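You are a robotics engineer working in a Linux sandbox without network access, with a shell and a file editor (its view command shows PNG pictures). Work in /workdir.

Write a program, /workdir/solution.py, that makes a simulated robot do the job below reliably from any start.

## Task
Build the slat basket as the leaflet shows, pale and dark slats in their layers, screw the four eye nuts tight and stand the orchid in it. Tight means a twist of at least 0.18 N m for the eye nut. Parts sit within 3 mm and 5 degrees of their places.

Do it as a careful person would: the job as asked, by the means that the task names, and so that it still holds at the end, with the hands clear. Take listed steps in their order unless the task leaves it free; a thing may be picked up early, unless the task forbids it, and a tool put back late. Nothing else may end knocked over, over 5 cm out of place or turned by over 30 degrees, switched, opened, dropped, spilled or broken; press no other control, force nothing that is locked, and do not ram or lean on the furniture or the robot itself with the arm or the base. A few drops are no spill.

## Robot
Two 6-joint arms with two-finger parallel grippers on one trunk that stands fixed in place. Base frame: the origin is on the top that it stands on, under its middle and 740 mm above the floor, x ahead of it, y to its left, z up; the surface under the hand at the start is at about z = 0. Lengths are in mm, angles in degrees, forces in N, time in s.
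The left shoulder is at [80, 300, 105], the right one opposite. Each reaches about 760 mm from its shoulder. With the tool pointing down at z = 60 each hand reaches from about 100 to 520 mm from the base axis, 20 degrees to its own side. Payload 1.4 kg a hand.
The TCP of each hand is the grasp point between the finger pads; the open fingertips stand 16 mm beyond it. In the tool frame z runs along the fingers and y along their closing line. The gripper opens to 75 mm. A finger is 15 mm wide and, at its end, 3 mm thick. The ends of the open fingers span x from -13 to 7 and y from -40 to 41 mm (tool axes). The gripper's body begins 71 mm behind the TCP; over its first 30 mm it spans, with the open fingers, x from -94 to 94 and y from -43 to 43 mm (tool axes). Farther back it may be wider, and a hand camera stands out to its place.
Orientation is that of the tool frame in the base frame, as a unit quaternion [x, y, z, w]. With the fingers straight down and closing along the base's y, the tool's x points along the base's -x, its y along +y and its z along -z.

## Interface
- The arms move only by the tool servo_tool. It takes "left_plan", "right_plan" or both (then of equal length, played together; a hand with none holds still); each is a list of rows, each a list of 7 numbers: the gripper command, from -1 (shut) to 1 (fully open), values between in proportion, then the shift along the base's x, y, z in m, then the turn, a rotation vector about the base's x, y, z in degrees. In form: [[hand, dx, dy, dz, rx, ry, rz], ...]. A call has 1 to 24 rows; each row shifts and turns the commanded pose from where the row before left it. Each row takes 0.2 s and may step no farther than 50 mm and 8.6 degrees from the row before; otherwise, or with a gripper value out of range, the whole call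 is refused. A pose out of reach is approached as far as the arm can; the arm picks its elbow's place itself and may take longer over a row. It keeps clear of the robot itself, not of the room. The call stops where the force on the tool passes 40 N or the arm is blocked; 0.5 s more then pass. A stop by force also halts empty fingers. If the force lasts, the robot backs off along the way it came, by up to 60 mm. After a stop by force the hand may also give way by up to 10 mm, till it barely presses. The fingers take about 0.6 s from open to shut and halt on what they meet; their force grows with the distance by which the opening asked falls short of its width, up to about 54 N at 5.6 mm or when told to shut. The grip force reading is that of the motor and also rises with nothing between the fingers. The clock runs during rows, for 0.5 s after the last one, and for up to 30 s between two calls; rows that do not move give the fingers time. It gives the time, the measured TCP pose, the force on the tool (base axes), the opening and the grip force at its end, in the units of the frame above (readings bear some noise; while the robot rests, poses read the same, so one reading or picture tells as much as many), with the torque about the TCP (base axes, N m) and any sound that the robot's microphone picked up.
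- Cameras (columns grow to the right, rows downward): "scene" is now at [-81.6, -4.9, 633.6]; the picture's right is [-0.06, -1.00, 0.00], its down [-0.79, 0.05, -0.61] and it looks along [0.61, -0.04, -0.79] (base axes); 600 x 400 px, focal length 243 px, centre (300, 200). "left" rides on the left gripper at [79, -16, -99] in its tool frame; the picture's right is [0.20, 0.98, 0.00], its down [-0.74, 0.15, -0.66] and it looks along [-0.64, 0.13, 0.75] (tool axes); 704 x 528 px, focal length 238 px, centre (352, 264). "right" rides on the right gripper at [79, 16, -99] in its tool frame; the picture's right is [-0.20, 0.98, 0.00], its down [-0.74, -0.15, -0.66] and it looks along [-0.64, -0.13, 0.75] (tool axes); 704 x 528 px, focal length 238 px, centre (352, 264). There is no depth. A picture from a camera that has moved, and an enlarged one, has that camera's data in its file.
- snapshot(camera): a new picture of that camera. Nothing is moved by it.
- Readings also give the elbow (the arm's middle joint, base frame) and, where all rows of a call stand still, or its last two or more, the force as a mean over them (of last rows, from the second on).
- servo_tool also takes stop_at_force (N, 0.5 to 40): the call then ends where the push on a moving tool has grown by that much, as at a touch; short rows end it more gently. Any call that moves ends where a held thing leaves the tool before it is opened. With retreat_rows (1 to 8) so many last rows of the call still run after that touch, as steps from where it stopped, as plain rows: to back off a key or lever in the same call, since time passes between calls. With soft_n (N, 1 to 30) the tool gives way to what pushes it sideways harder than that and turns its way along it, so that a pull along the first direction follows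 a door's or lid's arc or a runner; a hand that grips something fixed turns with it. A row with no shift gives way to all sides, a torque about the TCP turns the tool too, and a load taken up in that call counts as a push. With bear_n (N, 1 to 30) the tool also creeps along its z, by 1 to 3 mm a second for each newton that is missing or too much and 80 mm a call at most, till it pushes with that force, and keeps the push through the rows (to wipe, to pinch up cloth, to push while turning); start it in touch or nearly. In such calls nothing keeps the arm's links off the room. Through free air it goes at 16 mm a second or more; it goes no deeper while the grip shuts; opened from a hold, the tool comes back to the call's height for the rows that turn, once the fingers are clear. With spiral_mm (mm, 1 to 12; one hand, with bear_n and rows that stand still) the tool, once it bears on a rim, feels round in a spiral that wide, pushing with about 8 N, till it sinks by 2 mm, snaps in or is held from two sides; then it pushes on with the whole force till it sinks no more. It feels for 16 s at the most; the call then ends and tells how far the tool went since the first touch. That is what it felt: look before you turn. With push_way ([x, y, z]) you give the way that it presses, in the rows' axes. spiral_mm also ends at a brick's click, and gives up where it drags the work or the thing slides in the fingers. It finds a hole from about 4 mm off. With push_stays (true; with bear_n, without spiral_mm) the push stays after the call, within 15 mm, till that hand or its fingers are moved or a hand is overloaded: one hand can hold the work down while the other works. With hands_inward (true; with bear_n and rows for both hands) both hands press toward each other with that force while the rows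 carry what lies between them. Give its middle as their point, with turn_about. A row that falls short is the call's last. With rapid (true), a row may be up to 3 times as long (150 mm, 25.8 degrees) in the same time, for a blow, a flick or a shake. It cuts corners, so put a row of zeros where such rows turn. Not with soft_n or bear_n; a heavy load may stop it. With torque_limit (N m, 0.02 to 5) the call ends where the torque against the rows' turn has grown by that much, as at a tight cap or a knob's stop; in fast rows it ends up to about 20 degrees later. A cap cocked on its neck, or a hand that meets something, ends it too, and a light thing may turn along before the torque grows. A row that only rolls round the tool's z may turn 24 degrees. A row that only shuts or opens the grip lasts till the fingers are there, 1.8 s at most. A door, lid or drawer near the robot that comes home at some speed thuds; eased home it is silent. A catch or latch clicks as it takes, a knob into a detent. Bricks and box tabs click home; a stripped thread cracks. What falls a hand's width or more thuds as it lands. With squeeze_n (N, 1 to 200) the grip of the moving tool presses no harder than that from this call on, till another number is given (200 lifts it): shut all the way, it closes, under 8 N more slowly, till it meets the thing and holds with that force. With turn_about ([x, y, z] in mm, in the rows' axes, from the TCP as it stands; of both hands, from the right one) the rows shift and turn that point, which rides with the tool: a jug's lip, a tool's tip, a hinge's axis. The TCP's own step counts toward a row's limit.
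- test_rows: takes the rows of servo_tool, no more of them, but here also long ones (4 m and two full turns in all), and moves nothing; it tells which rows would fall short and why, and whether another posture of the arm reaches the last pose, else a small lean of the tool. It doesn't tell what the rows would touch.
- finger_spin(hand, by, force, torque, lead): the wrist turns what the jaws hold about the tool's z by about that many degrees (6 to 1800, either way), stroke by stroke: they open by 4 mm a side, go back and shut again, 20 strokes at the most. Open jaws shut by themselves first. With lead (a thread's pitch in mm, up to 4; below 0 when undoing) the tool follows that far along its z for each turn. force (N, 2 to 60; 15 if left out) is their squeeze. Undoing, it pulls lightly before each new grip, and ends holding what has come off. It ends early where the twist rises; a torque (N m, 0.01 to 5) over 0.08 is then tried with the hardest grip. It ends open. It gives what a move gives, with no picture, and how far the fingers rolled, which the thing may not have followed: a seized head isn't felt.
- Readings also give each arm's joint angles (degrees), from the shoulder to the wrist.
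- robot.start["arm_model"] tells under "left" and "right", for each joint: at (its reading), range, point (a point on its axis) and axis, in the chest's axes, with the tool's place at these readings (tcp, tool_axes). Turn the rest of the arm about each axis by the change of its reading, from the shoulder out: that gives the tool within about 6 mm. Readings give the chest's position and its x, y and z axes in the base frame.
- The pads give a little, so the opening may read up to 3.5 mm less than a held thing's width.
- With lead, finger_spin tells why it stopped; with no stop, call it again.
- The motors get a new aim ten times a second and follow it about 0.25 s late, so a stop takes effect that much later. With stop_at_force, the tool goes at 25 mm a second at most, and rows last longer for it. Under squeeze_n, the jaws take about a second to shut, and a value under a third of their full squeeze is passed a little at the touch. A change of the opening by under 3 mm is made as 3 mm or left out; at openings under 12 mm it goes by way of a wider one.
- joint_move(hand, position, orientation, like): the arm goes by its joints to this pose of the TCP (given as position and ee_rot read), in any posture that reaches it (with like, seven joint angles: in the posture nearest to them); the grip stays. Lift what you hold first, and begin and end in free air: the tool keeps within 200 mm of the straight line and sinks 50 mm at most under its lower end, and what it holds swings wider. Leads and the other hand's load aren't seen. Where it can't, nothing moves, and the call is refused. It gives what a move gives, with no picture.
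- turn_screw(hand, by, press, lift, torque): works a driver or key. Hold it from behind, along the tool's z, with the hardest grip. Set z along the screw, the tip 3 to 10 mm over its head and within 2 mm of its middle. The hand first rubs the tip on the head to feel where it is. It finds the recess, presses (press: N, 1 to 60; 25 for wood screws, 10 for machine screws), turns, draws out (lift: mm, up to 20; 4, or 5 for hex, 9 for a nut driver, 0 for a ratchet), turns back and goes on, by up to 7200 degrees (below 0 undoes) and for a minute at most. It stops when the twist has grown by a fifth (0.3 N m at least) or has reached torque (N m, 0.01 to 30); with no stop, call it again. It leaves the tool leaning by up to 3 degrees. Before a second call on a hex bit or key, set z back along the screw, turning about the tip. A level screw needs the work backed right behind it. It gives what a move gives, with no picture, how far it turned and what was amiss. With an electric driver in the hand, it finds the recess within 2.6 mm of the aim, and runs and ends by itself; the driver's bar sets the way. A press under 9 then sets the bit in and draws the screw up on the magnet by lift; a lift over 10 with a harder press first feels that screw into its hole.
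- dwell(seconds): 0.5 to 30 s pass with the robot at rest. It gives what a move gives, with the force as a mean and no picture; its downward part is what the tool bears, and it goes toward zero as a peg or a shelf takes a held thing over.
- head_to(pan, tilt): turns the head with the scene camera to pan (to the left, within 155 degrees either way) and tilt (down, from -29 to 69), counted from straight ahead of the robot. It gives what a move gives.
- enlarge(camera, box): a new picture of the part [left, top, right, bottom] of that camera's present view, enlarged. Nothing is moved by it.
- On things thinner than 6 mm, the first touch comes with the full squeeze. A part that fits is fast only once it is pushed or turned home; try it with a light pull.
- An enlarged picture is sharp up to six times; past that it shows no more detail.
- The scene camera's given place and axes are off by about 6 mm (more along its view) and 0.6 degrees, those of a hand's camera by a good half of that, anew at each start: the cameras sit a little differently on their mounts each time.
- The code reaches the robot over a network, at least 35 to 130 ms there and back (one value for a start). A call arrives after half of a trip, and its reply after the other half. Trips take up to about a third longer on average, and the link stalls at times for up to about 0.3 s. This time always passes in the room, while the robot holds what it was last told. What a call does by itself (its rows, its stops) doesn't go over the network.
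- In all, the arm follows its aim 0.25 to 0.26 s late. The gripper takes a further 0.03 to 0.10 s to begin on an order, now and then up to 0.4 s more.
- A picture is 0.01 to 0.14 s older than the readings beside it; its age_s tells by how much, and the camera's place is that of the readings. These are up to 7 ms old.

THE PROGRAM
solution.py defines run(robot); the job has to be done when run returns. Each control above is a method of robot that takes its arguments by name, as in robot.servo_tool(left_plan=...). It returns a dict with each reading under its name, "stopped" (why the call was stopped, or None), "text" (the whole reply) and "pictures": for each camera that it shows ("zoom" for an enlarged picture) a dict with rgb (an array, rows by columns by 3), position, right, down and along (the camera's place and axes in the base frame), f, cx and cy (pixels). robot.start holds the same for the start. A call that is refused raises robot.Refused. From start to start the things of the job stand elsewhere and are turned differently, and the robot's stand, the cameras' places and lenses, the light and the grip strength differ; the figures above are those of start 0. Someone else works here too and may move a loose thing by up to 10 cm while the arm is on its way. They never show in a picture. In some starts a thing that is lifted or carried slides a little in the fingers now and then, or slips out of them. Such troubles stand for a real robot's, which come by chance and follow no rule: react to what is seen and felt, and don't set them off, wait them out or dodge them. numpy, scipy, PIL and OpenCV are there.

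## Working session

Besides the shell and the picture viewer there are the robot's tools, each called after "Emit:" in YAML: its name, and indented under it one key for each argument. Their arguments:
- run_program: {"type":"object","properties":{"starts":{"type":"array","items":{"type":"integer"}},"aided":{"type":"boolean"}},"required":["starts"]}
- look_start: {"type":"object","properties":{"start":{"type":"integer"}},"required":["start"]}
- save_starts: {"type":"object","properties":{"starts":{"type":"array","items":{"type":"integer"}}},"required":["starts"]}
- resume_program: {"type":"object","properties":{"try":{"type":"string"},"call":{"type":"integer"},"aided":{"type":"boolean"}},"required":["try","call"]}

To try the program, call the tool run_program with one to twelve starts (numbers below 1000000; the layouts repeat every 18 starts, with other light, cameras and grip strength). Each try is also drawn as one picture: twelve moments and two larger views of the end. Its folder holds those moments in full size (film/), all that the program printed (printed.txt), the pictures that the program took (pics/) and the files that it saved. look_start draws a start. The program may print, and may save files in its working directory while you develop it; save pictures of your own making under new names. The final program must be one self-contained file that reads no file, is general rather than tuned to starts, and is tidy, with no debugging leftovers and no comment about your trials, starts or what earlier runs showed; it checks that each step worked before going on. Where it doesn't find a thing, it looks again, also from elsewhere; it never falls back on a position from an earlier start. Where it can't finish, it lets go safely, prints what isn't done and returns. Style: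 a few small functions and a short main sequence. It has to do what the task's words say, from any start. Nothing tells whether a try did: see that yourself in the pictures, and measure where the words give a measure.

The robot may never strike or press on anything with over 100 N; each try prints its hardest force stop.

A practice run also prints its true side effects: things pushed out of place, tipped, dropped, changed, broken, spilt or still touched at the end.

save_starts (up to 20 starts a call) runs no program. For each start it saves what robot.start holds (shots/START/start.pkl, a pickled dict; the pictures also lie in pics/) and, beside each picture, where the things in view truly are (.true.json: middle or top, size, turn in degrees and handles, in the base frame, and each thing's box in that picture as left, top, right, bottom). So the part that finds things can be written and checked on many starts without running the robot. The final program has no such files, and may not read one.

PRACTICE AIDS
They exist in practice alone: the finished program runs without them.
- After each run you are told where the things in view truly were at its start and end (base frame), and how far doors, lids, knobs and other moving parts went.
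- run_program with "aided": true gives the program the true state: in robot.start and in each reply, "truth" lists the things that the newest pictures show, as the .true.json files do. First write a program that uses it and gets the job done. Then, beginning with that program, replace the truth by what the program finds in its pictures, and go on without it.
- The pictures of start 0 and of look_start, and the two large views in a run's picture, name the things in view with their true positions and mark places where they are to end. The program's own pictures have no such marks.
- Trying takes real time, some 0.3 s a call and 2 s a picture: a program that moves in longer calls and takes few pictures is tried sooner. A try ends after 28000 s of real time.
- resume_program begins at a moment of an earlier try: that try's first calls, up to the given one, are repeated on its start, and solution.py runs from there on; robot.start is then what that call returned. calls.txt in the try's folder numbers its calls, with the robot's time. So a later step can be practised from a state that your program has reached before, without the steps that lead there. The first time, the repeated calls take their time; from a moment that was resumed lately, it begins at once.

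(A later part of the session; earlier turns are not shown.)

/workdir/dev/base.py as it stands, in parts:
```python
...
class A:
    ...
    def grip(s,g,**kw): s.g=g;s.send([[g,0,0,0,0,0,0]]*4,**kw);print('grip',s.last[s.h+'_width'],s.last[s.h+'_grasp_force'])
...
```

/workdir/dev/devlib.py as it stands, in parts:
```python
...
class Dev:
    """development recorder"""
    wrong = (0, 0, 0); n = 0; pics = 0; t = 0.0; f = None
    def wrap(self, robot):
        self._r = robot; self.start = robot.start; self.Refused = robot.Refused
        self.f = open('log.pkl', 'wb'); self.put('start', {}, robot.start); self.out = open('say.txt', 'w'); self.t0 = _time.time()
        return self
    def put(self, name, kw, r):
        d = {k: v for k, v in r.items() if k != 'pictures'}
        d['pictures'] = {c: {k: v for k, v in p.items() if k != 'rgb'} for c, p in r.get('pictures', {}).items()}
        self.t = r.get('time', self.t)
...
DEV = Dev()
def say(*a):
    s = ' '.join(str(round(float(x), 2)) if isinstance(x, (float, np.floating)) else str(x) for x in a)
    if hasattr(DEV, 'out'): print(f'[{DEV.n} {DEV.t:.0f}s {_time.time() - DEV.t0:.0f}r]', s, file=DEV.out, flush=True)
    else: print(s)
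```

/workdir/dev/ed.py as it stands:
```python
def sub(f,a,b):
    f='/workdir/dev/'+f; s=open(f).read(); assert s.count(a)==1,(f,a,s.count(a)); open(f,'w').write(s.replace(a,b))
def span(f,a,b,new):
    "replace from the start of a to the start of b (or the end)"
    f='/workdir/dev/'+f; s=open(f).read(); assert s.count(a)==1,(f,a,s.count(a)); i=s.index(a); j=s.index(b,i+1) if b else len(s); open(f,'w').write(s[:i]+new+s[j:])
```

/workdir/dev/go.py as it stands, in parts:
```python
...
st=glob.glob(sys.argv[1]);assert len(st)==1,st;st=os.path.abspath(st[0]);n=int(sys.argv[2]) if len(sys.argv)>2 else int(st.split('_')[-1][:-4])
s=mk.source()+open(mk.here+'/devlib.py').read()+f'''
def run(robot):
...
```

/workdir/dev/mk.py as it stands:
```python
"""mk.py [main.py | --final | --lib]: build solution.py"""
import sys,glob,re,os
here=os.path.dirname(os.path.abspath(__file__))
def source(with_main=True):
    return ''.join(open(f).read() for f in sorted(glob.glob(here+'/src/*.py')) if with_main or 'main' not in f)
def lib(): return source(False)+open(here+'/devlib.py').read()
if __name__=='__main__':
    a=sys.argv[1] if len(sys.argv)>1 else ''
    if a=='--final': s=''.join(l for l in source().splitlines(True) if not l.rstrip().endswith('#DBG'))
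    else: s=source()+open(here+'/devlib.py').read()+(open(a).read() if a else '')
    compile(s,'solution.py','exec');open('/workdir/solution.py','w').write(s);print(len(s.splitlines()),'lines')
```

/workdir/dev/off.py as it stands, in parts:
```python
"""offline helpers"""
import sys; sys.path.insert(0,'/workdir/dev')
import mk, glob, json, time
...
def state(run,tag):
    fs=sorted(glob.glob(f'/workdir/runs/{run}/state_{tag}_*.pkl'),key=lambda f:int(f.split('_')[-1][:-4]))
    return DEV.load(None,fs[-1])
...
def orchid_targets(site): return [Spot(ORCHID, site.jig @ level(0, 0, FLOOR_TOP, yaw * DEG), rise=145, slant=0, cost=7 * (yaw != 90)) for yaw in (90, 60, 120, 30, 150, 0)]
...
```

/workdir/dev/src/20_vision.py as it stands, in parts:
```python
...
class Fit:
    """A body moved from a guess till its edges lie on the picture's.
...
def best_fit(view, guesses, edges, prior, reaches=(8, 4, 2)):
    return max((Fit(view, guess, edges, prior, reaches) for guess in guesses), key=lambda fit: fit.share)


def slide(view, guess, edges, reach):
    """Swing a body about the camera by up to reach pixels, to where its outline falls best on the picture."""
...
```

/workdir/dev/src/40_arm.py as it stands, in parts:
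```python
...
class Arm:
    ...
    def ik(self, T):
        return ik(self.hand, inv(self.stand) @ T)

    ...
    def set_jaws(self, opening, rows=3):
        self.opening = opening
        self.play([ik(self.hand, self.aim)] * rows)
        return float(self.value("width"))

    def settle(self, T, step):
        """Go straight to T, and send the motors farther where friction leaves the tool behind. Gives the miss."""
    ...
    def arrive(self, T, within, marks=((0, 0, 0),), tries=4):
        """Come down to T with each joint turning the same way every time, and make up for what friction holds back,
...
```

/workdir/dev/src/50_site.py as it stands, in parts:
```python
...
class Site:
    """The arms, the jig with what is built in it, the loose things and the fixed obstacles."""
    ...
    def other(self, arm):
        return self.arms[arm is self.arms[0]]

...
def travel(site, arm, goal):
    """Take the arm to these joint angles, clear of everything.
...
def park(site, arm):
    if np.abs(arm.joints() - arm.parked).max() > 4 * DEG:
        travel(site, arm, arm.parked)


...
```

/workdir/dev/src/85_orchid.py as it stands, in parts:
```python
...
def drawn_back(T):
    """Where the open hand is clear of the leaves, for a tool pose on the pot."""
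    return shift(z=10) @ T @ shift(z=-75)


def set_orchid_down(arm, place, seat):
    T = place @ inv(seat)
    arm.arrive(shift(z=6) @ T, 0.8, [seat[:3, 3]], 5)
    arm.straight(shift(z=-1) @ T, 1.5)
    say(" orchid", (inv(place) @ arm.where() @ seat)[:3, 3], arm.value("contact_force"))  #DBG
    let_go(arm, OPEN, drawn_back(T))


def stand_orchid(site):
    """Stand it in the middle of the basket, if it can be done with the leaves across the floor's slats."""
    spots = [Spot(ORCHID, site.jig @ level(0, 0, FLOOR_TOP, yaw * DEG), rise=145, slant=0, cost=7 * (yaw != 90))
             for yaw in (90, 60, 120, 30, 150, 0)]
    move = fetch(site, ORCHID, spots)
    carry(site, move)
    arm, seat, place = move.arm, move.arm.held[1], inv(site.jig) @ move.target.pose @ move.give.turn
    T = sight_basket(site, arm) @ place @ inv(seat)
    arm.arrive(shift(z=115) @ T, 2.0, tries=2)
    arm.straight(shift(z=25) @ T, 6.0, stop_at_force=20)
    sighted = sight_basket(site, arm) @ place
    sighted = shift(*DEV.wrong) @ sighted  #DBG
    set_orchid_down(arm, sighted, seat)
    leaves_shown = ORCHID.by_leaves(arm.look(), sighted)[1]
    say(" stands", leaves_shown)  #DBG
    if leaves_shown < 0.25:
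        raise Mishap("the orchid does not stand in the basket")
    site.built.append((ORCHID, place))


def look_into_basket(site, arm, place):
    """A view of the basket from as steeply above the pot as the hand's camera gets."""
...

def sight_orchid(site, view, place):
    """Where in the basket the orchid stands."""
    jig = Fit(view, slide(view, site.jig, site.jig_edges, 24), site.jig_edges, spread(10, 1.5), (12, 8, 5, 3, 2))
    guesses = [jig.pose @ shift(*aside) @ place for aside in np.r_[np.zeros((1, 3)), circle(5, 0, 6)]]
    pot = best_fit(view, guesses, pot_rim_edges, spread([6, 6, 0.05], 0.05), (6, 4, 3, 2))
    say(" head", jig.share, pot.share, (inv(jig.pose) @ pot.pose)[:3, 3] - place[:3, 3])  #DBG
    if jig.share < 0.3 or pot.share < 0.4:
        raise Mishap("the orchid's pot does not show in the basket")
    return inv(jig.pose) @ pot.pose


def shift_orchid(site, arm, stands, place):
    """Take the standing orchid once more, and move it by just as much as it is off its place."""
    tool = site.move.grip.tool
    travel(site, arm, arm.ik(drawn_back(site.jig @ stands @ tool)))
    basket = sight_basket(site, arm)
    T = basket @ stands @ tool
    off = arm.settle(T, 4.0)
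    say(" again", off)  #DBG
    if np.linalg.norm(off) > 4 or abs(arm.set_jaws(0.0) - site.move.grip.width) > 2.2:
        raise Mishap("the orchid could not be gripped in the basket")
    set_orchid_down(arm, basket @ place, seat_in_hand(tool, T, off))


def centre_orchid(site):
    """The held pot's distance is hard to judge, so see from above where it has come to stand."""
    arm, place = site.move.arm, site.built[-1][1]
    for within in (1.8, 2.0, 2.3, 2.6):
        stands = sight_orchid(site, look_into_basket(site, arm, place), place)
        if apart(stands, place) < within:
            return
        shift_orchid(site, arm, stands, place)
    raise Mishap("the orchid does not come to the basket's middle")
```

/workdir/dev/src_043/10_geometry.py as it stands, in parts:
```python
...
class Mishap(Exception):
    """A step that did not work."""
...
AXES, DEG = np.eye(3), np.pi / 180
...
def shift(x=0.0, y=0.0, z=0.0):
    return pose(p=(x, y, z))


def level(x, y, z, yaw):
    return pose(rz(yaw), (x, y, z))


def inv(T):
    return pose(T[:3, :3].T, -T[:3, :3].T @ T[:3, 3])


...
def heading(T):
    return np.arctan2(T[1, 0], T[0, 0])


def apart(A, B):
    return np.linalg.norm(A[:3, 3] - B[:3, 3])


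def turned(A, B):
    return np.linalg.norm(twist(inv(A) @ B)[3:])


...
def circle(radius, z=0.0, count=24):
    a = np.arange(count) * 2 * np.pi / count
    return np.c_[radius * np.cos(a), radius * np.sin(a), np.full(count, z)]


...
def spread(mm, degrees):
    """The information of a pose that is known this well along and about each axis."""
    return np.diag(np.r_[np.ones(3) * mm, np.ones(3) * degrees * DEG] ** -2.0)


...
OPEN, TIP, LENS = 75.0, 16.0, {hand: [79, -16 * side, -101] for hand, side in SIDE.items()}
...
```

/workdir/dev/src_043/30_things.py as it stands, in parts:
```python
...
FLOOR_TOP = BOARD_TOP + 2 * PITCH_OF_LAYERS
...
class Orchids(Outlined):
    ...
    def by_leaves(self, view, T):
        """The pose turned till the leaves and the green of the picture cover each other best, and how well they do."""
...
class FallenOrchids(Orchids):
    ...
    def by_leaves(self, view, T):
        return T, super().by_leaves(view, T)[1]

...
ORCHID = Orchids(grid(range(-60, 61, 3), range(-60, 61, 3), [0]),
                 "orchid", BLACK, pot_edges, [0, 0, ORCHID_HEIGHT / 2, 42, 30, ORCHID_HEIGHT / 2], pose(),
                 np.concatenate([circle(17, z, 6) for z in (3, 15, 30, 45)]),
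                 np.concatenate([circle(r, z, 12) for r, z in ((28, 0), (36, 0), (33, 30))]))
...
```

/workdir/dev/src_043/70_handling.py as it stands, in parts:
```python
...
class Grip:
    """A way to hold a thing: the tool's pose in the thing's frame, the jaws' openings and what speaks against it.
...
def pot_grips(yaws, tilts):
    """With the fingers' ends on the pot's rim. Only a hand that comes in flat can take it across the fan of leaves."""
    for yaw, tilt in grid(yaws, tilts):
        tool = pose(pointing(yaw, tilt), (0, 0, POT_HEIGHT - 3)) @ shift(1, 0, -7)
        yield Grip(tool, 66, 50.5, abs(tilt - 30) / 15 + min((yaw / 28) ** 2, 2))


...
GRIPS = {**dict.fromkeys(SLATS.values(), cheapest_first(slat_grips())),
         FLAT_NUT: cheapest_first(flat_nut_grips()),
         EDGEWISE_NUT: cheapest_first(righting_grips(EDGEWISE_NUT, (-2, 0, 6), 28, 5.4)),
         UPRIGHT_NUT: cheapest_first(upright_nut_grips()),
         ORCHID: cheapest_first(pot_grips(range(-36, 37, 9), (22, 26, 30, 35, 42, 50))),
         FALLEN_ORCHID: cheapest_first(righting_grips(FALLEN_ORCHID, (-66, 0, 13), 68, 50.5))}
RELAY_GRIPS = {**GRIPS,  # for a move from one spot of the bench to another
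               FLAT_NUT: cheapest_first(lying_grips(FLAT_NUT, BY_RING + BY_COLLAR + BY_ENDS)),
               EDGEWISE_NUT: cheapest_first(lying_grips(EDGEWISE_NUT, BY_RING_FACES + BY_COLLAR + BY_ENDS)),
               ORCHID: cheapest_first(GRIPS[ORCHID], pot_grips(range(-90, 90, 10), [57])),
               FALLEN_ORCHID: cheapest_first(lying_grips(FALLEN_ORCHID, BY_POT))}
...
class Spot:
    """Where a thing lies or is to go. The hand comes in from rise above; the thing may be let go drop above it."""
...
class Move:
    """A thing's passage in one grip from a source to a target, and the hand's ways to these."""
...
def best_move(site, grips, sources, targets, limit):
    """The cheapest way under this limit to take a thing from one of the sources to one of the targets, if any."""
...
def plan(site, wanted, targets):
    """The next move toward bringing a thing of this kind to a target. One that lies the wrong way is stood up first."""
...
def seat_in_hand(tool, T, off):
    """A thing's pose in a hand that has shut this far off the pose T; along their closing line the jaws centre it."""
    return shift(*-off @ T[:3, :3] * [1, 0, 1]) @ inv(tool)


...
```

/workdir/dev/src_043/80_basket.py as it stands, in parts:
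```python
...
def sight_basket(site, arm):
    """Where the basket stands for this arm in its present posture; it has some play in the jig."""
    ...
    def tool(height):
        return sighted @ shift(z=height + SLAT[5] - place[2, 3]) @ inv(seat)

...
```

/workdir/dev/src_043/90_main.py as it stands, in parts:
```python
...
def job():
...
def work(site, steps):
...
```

View /tmp/h.png

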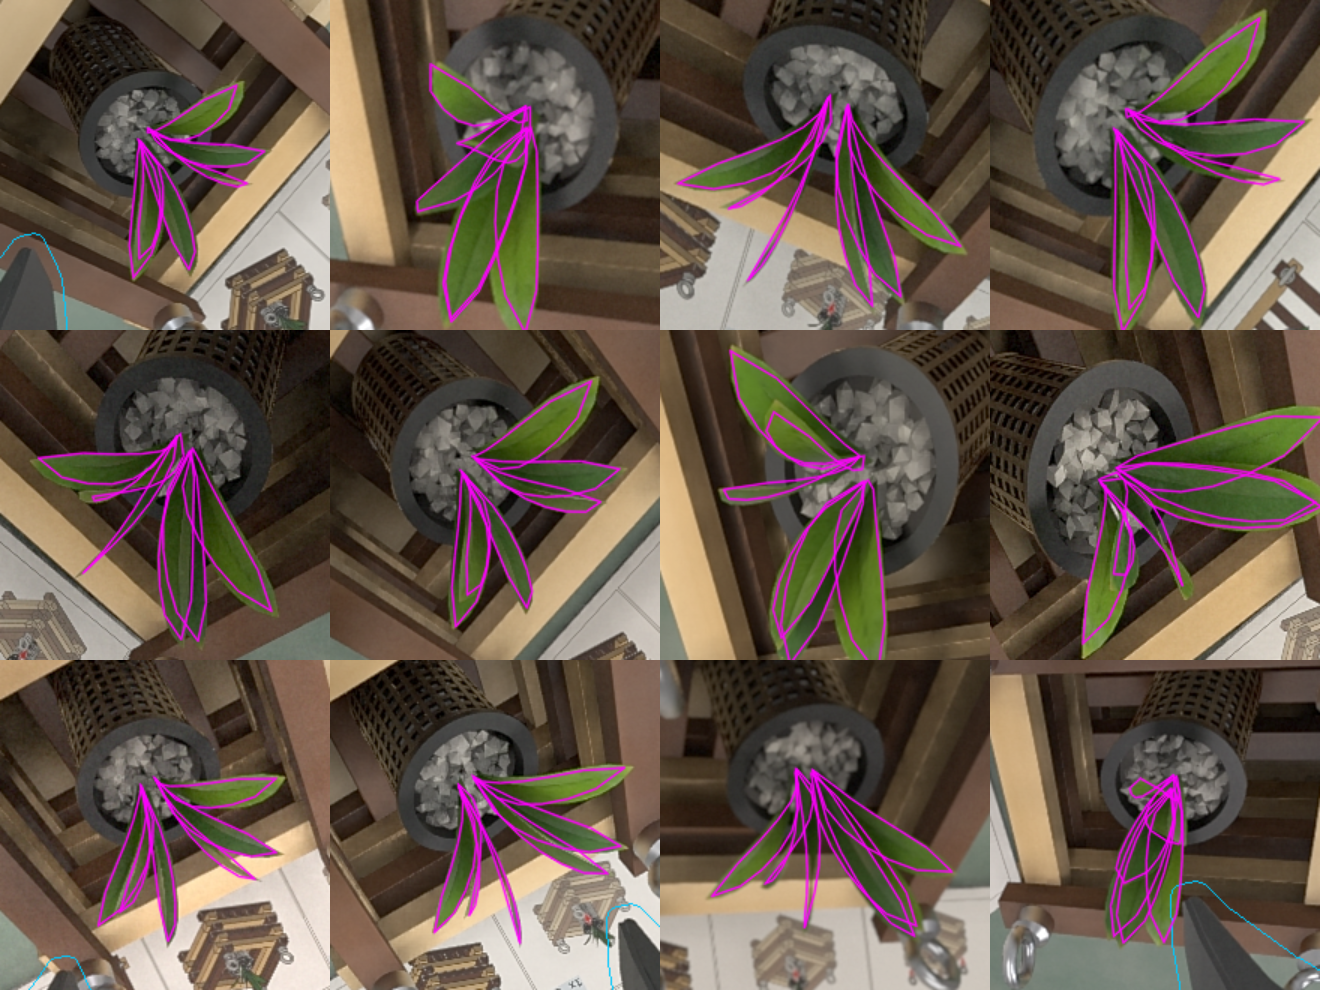

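```bash
cd /workdir/dev; cp -r src src_045; sed -n '/^def handy/,/^$/p;/^def plan/,/^$/p;/^class Grip/,/^def /p' src/70_handling.py | head -70; cat > /tmp/h.py <<'E'
import sys; sys.path.insert(0,'/workdir/dev'); from off import *
for r in sorted(glob.glob('/workdir/runs/04[35]_start*')):
    run=os.path.basename(r)
    if not glob.glob(r+'/state_18_*'): continue
    o=[]
    for op in (66,75):
        for g in RELAY_GRIPS[ORCHID]: g.opening=op
        site=state(run,'18'); place=level(0,0,FLOOR_TOP,90*DEG)
        m=best_move(site, GRIPS[ORCHID], *([Spot(ORCHID, site.jig @ T, rise=80)] for T in (shift(3,-3)@place, place)), 14)
        def d(m): return m and f"{m.arm.hand[0]} {m.cost:.1f} yaw {(heading(m.grip.tool)/DEG+360)%360-180:.0f} tilt {np.arccos(-m.grip.tool[2,2])/DEG:.0f}"
        tg=orchid_targets(site)
        try: p=plan(site,ORCHID,tg); p=d(p)+(' T%d'%tg.index(p.target) if p.target in tg else ' relay')
        except Mishap as e: p=str(e)
        o.append(f"[{op}] re: {d(m)}; plan: {p}")
    print(run[-4:],' | '.join(o),flush=True)
E
python3 /tmp/h.py
```

```text
class Grip:
    """A way to hold a thing: the tool's pose in the thing's frame, the jaws' openings and what speaks against it.

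    The tool may come off that pose by a skew; the thing then squares up as the jaws shut.
    askew is the pose, off the one it settles in, in which the thing is let go."""

    def __init__(self, tool, opening, width, cost, skew=pose(), askew=pose()):
        self.tool, self.opening, self.width, self.cost, self.skew, self.askew = tool, opening, width, cost, skew, askew


def pinching(point, yaw, tilt):
def handy(site, thing, limit, **changes):
    """Whether a thing could be gripped at a cost under the limit if the site were changed like this."""
    site, spot = copy.copy(site), spot_of(thing)
    vars(site).update(changes)
    return any(spot.way(site, arm, grip).cost < limit - grip.cost
               for grip in RELAY_GRIPS[thing.kind] if grip.cost < limit for arm in site.arms)

def plan(site, wanted, targets):
    """The next move toward bringing a thing of this kind to a target. One that lies the wrong way is stood up first."""
    things = [thing for thing in site.things if thing.kind.name == wanted.name]
    things.sort(key=lambda t: t.failures - 2 * (t.kind is wanted) + apart(t.pose, shift(*site.builder.foot)) / 1000)
    for thing in things:
        if thing.on_its_side and (move := tip_over(site, thing)):
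            return move
    for kind in dict.fromkeys(thing.kind for thing in things):
        goals = targets if kind is wanted else standing_spots(site, kind, wanted, targets)
        sources = [spot_of(t, k / 10 + t.failures) for k, t in enumerate(t for t in things if t.kind is kind)]
        ideal = ideal_cost(site, kind, goals)
        move = best_move(site, GRIPS[kind], sources, goals, ideal + 3) or relay(site, kind, sources, goals, ideal + 2.7)
        if move:
            return move
    move = unblock(site, things)
    if not move:
        raise Mishap(f"no {wanted.name} can be gripped" if things else f"no {wanted.name} was found")
    return move

1008 [66] re: r 0.5 yaw -9 tilt 30; plan: r 3.6 yaw 36 tilt 50 relay | [75] re: r 0.5 yaw -9 tilt 30; plan: r 4.1 yaw 50 tilt 57 relay
2000 [66] re: r 1.1 yaw -18 tilt 35; plan: r 1.4 yaw 0 tilt 77 relay | [75] re: r 1.0 yaw -27 tilt 30; plan: r 1.4 yaw 0 tilt 77 relay
2002 [66] re: r 1.1 yaw -18 tilt 30; plan: r 1.2 yaw 9 tilt 42 relay | [75] re: r 1.1 yaw -27 tilt 30; plan: r 1.2 yaw 9 tilt 42 relay
2003 [66] re: l 0.4 yaw 18 tilt 30; plan: r 1.5 yaw -27 tilt 35 T0 | [75] re: l 1.0 yaw 27 tilt 30; plan: r 1.5 yaw -27 tilt 35 T0
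2005 [66] re: l 1.1 yaw 27 tilt 30; plan: r 2.2 yaw -27 tilt 26 relay | [75] re: l 1.5 yaw 27 tilt 30; plan: r 2.2 yaw -27 tilt 26 relay
2009 [66] re: r 0.7 yaw -18 tilt 30; plan: r 1.7 yaw -27 tilt 35 T0 | [75] re: l 0.8 yaw 18 tilt 30; plan: r 1.8 yaw -27 tilt 35 T0
2010 [66] re: l 0.4 yaw 18 tilt 30; plan: r 1.6 yaw 9 tilt 50 relay | [75] re: r 1.0 yaw -27 tilt 30; plan: r 1.6 yaw 9 tilt 50 relay
2011 [66] re: r 1.2 yaw -18 tilt 30; plan: r 2.0 yaw 18 tilt 42 relay | [75] re: r 1.1 yaw -27 tilt 30; plan: r 2.2 yaw 27 tilt 42 relay
2013 [66] re: l 0.4 yaw 18 tilt 30; plan: r 2.1 yaw -27 tilt 35 T0 | [75] re: l 0.7 yaw 18 tilt 30; plan: r 2.2 yaw -27 tilt 35 T0
2014 [66] re: l 0.5 yaw 9 tilt 30; plan: r 1.5 yaw -27 tilt 35 T0 | [75] re: l 0.5 yaw 18 tilt 30; plan: r 1.6 yaw -27 tilt 35 T0
2015 [66] re: l 0.4 yaw 18 tilt 30; plan: r 1.4 yaw -27 tilt 35 T0 | [75] re: r 0.9 yaw -9 tilt 30; plan: r 1.5 yaw -27 tilt 35 T0
2017 [66] re: l 0.4 yaw 18 tilt 30; plan: r 1.4 yaw -18 tilt 35 T0 | [75] re: l 0.6 yaw 18 tilt 30; plan: r 1.5 yaw -18 tilt 35 T0
2018 [66] re: r 1.0 yaw -18 tilt 35; plan: r 3.1 yaw -36 tilt 35 T0 | [75] re: r 1.0 yaw -27 tilt 30; plan: r 3.6 yaw -27 tilt 42 T0
2019 [66] re: r 1.3 yaw -18 tilt 30; plan: r 2.5 yaw -27 tilt 42 T0 | [75] re: r 1.1 yaw -27 tilt 30; plan: r 2.5 yaw -27 tilt 42 T0
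2020 [66] re: r 1.3 yaw -18 tilt 30; plan: r 1.2 yaw 9 tilt 42 relay | [75] re: r 1.1 yaw -27 tilt 30; plan: r 1.2 yaw 9 tilt 42 relay
2022 [66] re: r 0.7 yaw -18 tilt 30; plan: r 0.7 yaw 9 tilt 30 relay | [75] re: r 1.0 yaw -27 tilt 30; plan: r 0.7 yaw 9 tilt 30 relay
2023 [66] re: l 1.1 yaw 27 tilt 30; plan: r 0.9 yaw 0 tilt 30 relay | [75] re: l 1.7 yaw 27 tilt 30; plan: r 0.9 yaw 0 tilt 30 relay
2025 [66] re: r 0.7 yaw -18 tilt 30; plan: r 1.6 yaw -18 tilt 35 T0 | [75] re: r 1.0 yaw -27 tilt 30; plan: r 1.4 yaw -27 tilt 35 T0
2026 [66] re: l 0.4 yaw 18 tilt 30; plan: r 1.4 yaw -27 tilt 35 T0 | [75] re: l 0.7 yaw 18 tilt 30; plan: r 1.4 yaw -27 tilt 35 T0
2027 [66] re: l 0.4 yaw 18 tilt 30; plan: r 1.7 yaw -27 tilt 35 T0 | [75] re: r 1.0 yaw -27 tilt 30; plan: r 1.8 yaw -27 tilt 35 T0
2030 [66] re: r 0.6 yaw -18 tilt 30; plan: r 1.8 yaw -27 tilt 35 T0 | [75] re: r 1.0 yaw -27 tilt 30; plan: r 1.9 yaw -27 tilt 35 T0
2031 [66] re: l 0.5 yaw 9 tilt 30; plan: r 2.4 yaw -18 tilt 35 T0 | [75] re: l 0.6 yaw 18 tilt 30; plan: r 2.5 yaw -18 tilt 35 T0
```

```bash
cd /workdir/dev; cat > /tmp/e.py <<'E'
from ed import *
sub('src/70_handling.py','''    """With the fingers' ends on the pot's rim. Only a hand that comes in flat can take it across the fan of leaves."""
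''','''    """With the fingers' ends on the pot's rim. A steep hand brushes the leaves, and only a flat one can cross them."""
''')
sub('src/70_handling.py','''        yield Grip(tool, 66, 50.5, abs(tilt - 30) / 15 + min((yaw / 28) ** 2, 2))''',
'''        yield Grip(tool, OPEN, 50.5, max((tilt - 35) / 15, (35 - tilt) / 6) + min((yaw / 28) ** 2, 2))''')
span('src/85_orchid.py','def sight_orchid',None,'''def sight_orchid(site, view, place):
    """How the orchid stands in the basket, taking that end of its fan for the front which is nearer to the place's."""
    jig = Fit(view, slide(view, site.jig, site.jig_edges, 24), site.jig_edges, spread(10, 1.5), (12, 8, 5, 3, 2))
    guesses = [jig.pose @ shift(*aside) @ place for aside in np.r_[np.zeros((1, 3)), circle(5, 0, 6)]]
    pot = best_fit(view, guesses, pot_rim_edges, spread([6, 6, 0.05], 0.05), (6, 4, 3, 2))
    if jig.share < 0.3 or pot.share < 0.35:
        raise Mishap("the orchid's pot does not show in the basket")
    stands = inv(jig.pose) @ ORCHID.by_leaves(view, pot.pose)[0]
    say(" head", jig.share, pot.share, stands[:3, 3] - place[:3, 3], heading(stands) / DEG)  #DBG
    return min(stands, stands @ level(0, 0, 0, np.pi), key=lambda T: turned(T, place))


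def move_within_basket(site, stands, place):
    """The best grip for shifting the orchid, with the hand's ways in and out."""
    empty = copy.copy(site)
    empty.built = site.built[:-1]
    spots = [Spot(ORCHID, site.jig @ T, rise=80) for T in (stands, place)]
    move = min((Move(empty, site.builder, grip, *spots) for grip in GRIPS[ORCHID]), key=lambda move: move.cost)
    if move.cost == np.inf:
        raise Mishap("the orchid cannot be gripped in the basket")
    return move


def shift_orchid(site, stands, place):
    """Take the standing orchid once more, and move it by just as much as it is off its place."""
    move = site.move = move_within_basket(site, stands, place)
    arm, tool = move.arm, move.take.turn @ move.grip.tool
    travel(site, arm, arm.ik(drawn_back(move.take.end)))
    basket = sight_basket(site, arm)
    T = basket @ stands @ tool
    arm.arrive(drawn_back(T), 1.5, tries=3)
    off = arm.settle(T, 4.0)
    say(" again", off, move.cost, heading(move.grip.tool) / DEG % 360 - 180, np.arccos(-T[2, 2]) / DEG)  #DBG
    if np.linalg.norm(off) > 4 or abs(arm.set_jaws(0.0) - move.grip.width) > 2.2:
        raise Mishap("the orchid could not be gripped in the basket")
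    set_orchid_down(arm, basket @ place, seat_in_hand(tool, T, off))


def centre_orchid(site):
    """The held pot's distance is hard to judge, so see from above where it has come to stand."""
    arm, place = site.builder, site.built[-1][1]
    park(site, site.other(arm))
    for within, degrees in ((1.8, 3), (2.0, 3), (2.3, 5), (2.6, 5)):
        stands = sight_orchid(site, look_into_basket(site, arm, place), place)
        if apart(stands, place) < within and turned(stands, place) < degrees * DEG:
            return
        shift_orchid(site, stands, place)
    raise Mishap("the orchid does not come to the basket's middle")
''')
sub('src/85_orchid.py','''    sighted = shift(*DEV.wrong) @ sighted  #DBG''','''    sighted = shift(*DEV.wrong) @ sighted @ level(0, 0, 0, DEV.askew * DEG)  #DBG''')
sub('devlib.py','wrong = (0, 0, 0);','wrong = (0, 0, 0); askew = 0;')
E
PYTHONPATH=. python3 /tmp/e.py; cat > /tmp/h.py <<'E'
import sys; sys.path.insert(0,'/workdir/dev'); from off import *
for r in sorted(glob.glob('/workdir/runs/04[35]_start*')):
    run=os.path.basename(r)
    if not glob.glob(r+'/state_19_*'): continue
    def d(m): return m and f"{m.arm.hand[0]} {m.cost:.1f} y{(heading(m.grip.tool)/DEG+360)%360-180:.0f} t{np.arccos(-m.grip.tool[2,2])/DEG:.0f}"
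    site=state(run,'19'); place=site.built[-1][1]; o=[]; t=time.time()
    for dy in (0,10,-10,40):
        try: o.append(d(move_within_basket(site,shift(3,-3)@place@level(0,0,0,dy*DEG),place)))
        except Mishap as e: o.append('none')
    site=state(run,'18'); tg=orchid_targets(site)
    try: p=plan(site,ORCHID,tg); p=d(p)+(' T%d'%tg.index(p.target) if p.target in tg else ' relay')
    except Mishap as e: p=str(e)
    print(run[-4:],' | '.join(o),'|| plan',p,round(time.time()-t),flush=True)
E
python3 /tmp/h.py; python3 go.py '../runs/039_start113/state_18_*' <<'E'
DEV.wrong = (-3, -2, 0); DEV.askew = -8
work(site, job()[-2:])
E
```

```text
1008 r 0.9 y0 t35 | r 2.3 y-9 t30 | r 2.0 y0 t30 | r 4.7 y-36 t30 || plan r 3.8 y50 t57 relay 3
2000 r 1.3 y-27 t35 | r 2.5 y-36 t35 | r 1.1 y-18 t35 | none || plan r 1.4 y0 t77 relay 11
2002 r 1.3 y-27 t35 | r 2.6 y-36 t35 | r 1.1 y-18 t35 | none || plan r 0.9 y9 t42 relay 2
2003 r 1.2 y-27 t35 | r 2.8 y-36 t35 | r 2.1 y-27 t30 | r 6.1 y-36 t30 || plan r 1.2 y-27 t35 T0 1
2005 l 1.3 y27 t35 | l 1.9 y27 t35 | l 2.8 y36 t35 | l 2.6 y27 t35 || plan r 2.6 y18 t35 relay 3
2009 r 1.2 y-27 t35 | r 2.5 y-36 t35 | r 1.1 y-18 t35 | r 7.7 y-36 t35 || plan r 1.4 y-27 t35 T0 1
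2010 r 1.2 y-27 t35 | r 2.5 y-36 t35 | r 1.4 y-18 t35 | r 6.6 y-36 t30 || plan r 1.3 y9 t50 relay 2
2011 r 1.3 y-27 t35 | r 2.6 y-36 t35 | r 1.2 y-18 t35 | none || plan r 1.8 y27 t42 relay 3
2013 r 1.3 y-27 t35 | r 2.5 y-36 t35 | r 1.1 y-18 t35 | r 6.2 y-36 t30 || plan r 1.8 y-27 t35 T0 1
2014 r 1.2 y-27 t35 | r 2.5 y-36 t35 | r 1.1 y-18 t35 | r 6.6 y-36 t30 || plan r 1.3 y-27 t35 T0 1
2015 r 1.0 y0 t35 | r 2.5 y-9 t30 | r 2.3 y-27 t30 | r 5.1 y-36 t30 || plan r 1.1 y-27 t35 T0 1
2017 r 1.2 y-27 t35 | r 2.1 y-27 t35 | r 0.9 y-18 t35 | r 4.5 y-36 t30 || plan r 1.2 y-18 t35 T0 1
2018 r 1.3 y-27 t35 | r 2.5 y-36 t35 | r 1.0 y-18 t35 | none || plan r 3.2 y-27 t42 T0 1
2019 r 1.3 y-27 t35 | r 2.6 y-36 t35 | r 1.1 y-18 t35 | none || plan r 2.1 y-27 t42 T0 1
2020 r 1.3 y-27 t35 | r 2.6 y-36 t35 | r 1.2 y-18 t35 | none || plan r 0.9 y9 t42 relay 2
2022 r 1.2 y-27 t35 | r 2.5 y-36 t35 | r 1.3 y-18 t35 | r 5.1 y-36 t30 || plan r 0.2 y0 t35 relay 2
2023 l 1.6 y27 t35 | l 1.5 y27 t35 | l 3.4 y36 t35 | l 2.6 y27 t35 || plan r 0.9 y0 t35 relay 3
2025 r 1.2 y-27 t35 | r 2.5 y-36 t35 | r 1.2 y-18 t35 | r 5.0 y-36 t30 || plan r 1.1 y-27 t35 T0 1
2026 r 1.2 y-27 t35 | r 2.5 y-36 t35 | r 1.6 y-18 t35 | r 5.4 y-36 t30 || plan r 1.1 y-27 t35 T0 1
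2027 r 1.2 y-27 t35 | r 2.5 y-36 t35 | r 1.6 y-18 t35 | r 7.6 y-36 t35 || plan r 1.4 y-27 t35 T0 1
2030 r 1.2 y-27 t35 | r 2.5 y-36 t35 | r 1.1 y-18 t35 | none || plan r 1.6 y-27 t35 T0 1
2031 r 1.3 y-27 t35 | r 2.3 y-27 t35 | r 1.0 y-18 t35 | r 6.1 y-36 t30 || plan r 2.2 y-18 t35 T0 2
resume at 1206
```

Emit:
resume_program:
  try: "039_start113"
  call: 1206
  aided: true

```text
start 113: the program ran to its end; ended at 2729 s after 47 calls; force stops 0; side effects: none; picture: runs/046_start113/film.png
truly, at the start (base frame, mm): pale slat middle [171.0, -27.0, 7.0], turned -164.0 degrees; pale slat middle [225.0, 110.0, 7.0], turned 6.0 degrees; pale slat middle [300.0, 164.0, 7.0], turned 1.0 degrees; pale slat middle [323.0, 205.0, 7.0], turned -1.0 degrees; dark slat middle [198.0, -226.0, 7.0], turned 0.0 degrees; dark slat middle [207.0, -304.0, 7.0], turned 13.0 degrees; dark slat middle [328.0, -363.0, 7.0], turned -4.0 degrees; dark slat middle [278.0, -539.0, 7.0], turned -154.0 degrees; pale slat middle [155.0, 230.0, 7.0], turned 102.0 degrees; pale slat middle [420.0, 355.0, 7.0], turned 56.0 degrees; pale slat middle [435.0, 85.0, 7.0], turned 85.0 degrees; pale slat middle [499.0, 170.0, 7.0], turned 96.0 degrees; dark slat middle [234.0, -428.0, 7.0], turned 16.0 degrees; dark slat middle [477.0, -405.0, 7.0], turned 2.0 degrees; basket orchid middle [473.0, -479.0, 72.0], turned -14.0 degrees; eye nut middle [360.0, -416.0, 7.0], turned -9.0 degrees
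truly, at the end (base frame, mm): pale slat middle [316.0, -105.0, 44.0], turned -91.0 degrees; pale slat middle [377.0, -168.0, 30.0], turned -1.0 degrees; pale slat middle [440.0, -107.0, 44.0], turned 88.0 degrees; pale slat middle [377.0, -168.0, 86.0], turned 179.0 degrees; dark slat middle [316.0, -105.0, 72.0], turned 89.0 degrees; dark slat middle [376.0, -168.0, 114.0], turned -1.0 degrees; dark slat middle [380.0, -44.0, 58.0], turned -1.0 degrees; dark slat middle [439.0, -107.0, 72.0], turned -91.0 degrees; pale slat middle [440.0, -107.0, 100.0], turned 89.0 degrees; pale slat middle [316.0, -104.0, 100.0], turned -91.0 degrees; pale slat middle [380.0, -43.0, 30.0], turned -1.0 degrees; pale slat middle [380.0, -43.0, 86.0], turned 179.0 degrees; dark slat middle [376.0, -168.0, 58.0], turned -1.0 degrees; dark slat middle [378.0, -44.0, 114.0], turned -1.0 degrees; basket orchid middle [378.0, -102.0, 108.0], turned 88.0 degrees; eye nut middle [317.0, -42.0, 140.0], turned -149.0 degrees
```

```bash
cd /workdir/dev; grep -E ' head| again| orchid \[| stands' ../runs/046_start113/say.txt | cut -c1-140; cat > /tmp/main_wrong.py <<'E'


def run(robot):
    robot = DEV.wrap(robot)
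    a = 1000 * float(robot.start["left_position"][0] + robot.start["pictures"]["scene"]["position"][0])
    DEV.wrong = (3.5 * np.cos(a), 3.5 * np.sin(a), 0); DEV.askew = 5 * np.sin(7 * a)
    work(Site(robot), job())
E
python3 mk.py /tmp/main_wrong.py; python3 -c "print([(s,s%18) for s in (2034,2036,2037,2038,2039,2041,2046,2047,2048,2049,2050,2051)])"
```

```text
[1228 2660s 20r]  orchid [ 0.03 -1.11  1.01] [-0.4 -0.4 -0.6]
[1231 2665s 22r]  stands 0.76
[1234 2677s 26r]  head 0.45 0.71 [-2.25 -1.39  0.  ] 84.0
[1241 2702s 38r]  again [-0.03 -0.18 -0.69] 1.63 -18.0 34.94
[1246 2711s 42r]  orchid [-0.06 -0.12 -0.16] [ 0.4 -0.9 -0.3]
[1251 2725s 47r]  head 0.44 0.64 [0.6  1.12 0.  ] 88.0
2398 lines
[(2034, 0), (2036, 2), (2037, 3), (2038, 4), (2039, 5), (2041, 7), (2046, 12), (2047, 13), (2048, 14), (2049, 15), (2050, 16), (2051, 17)]
```

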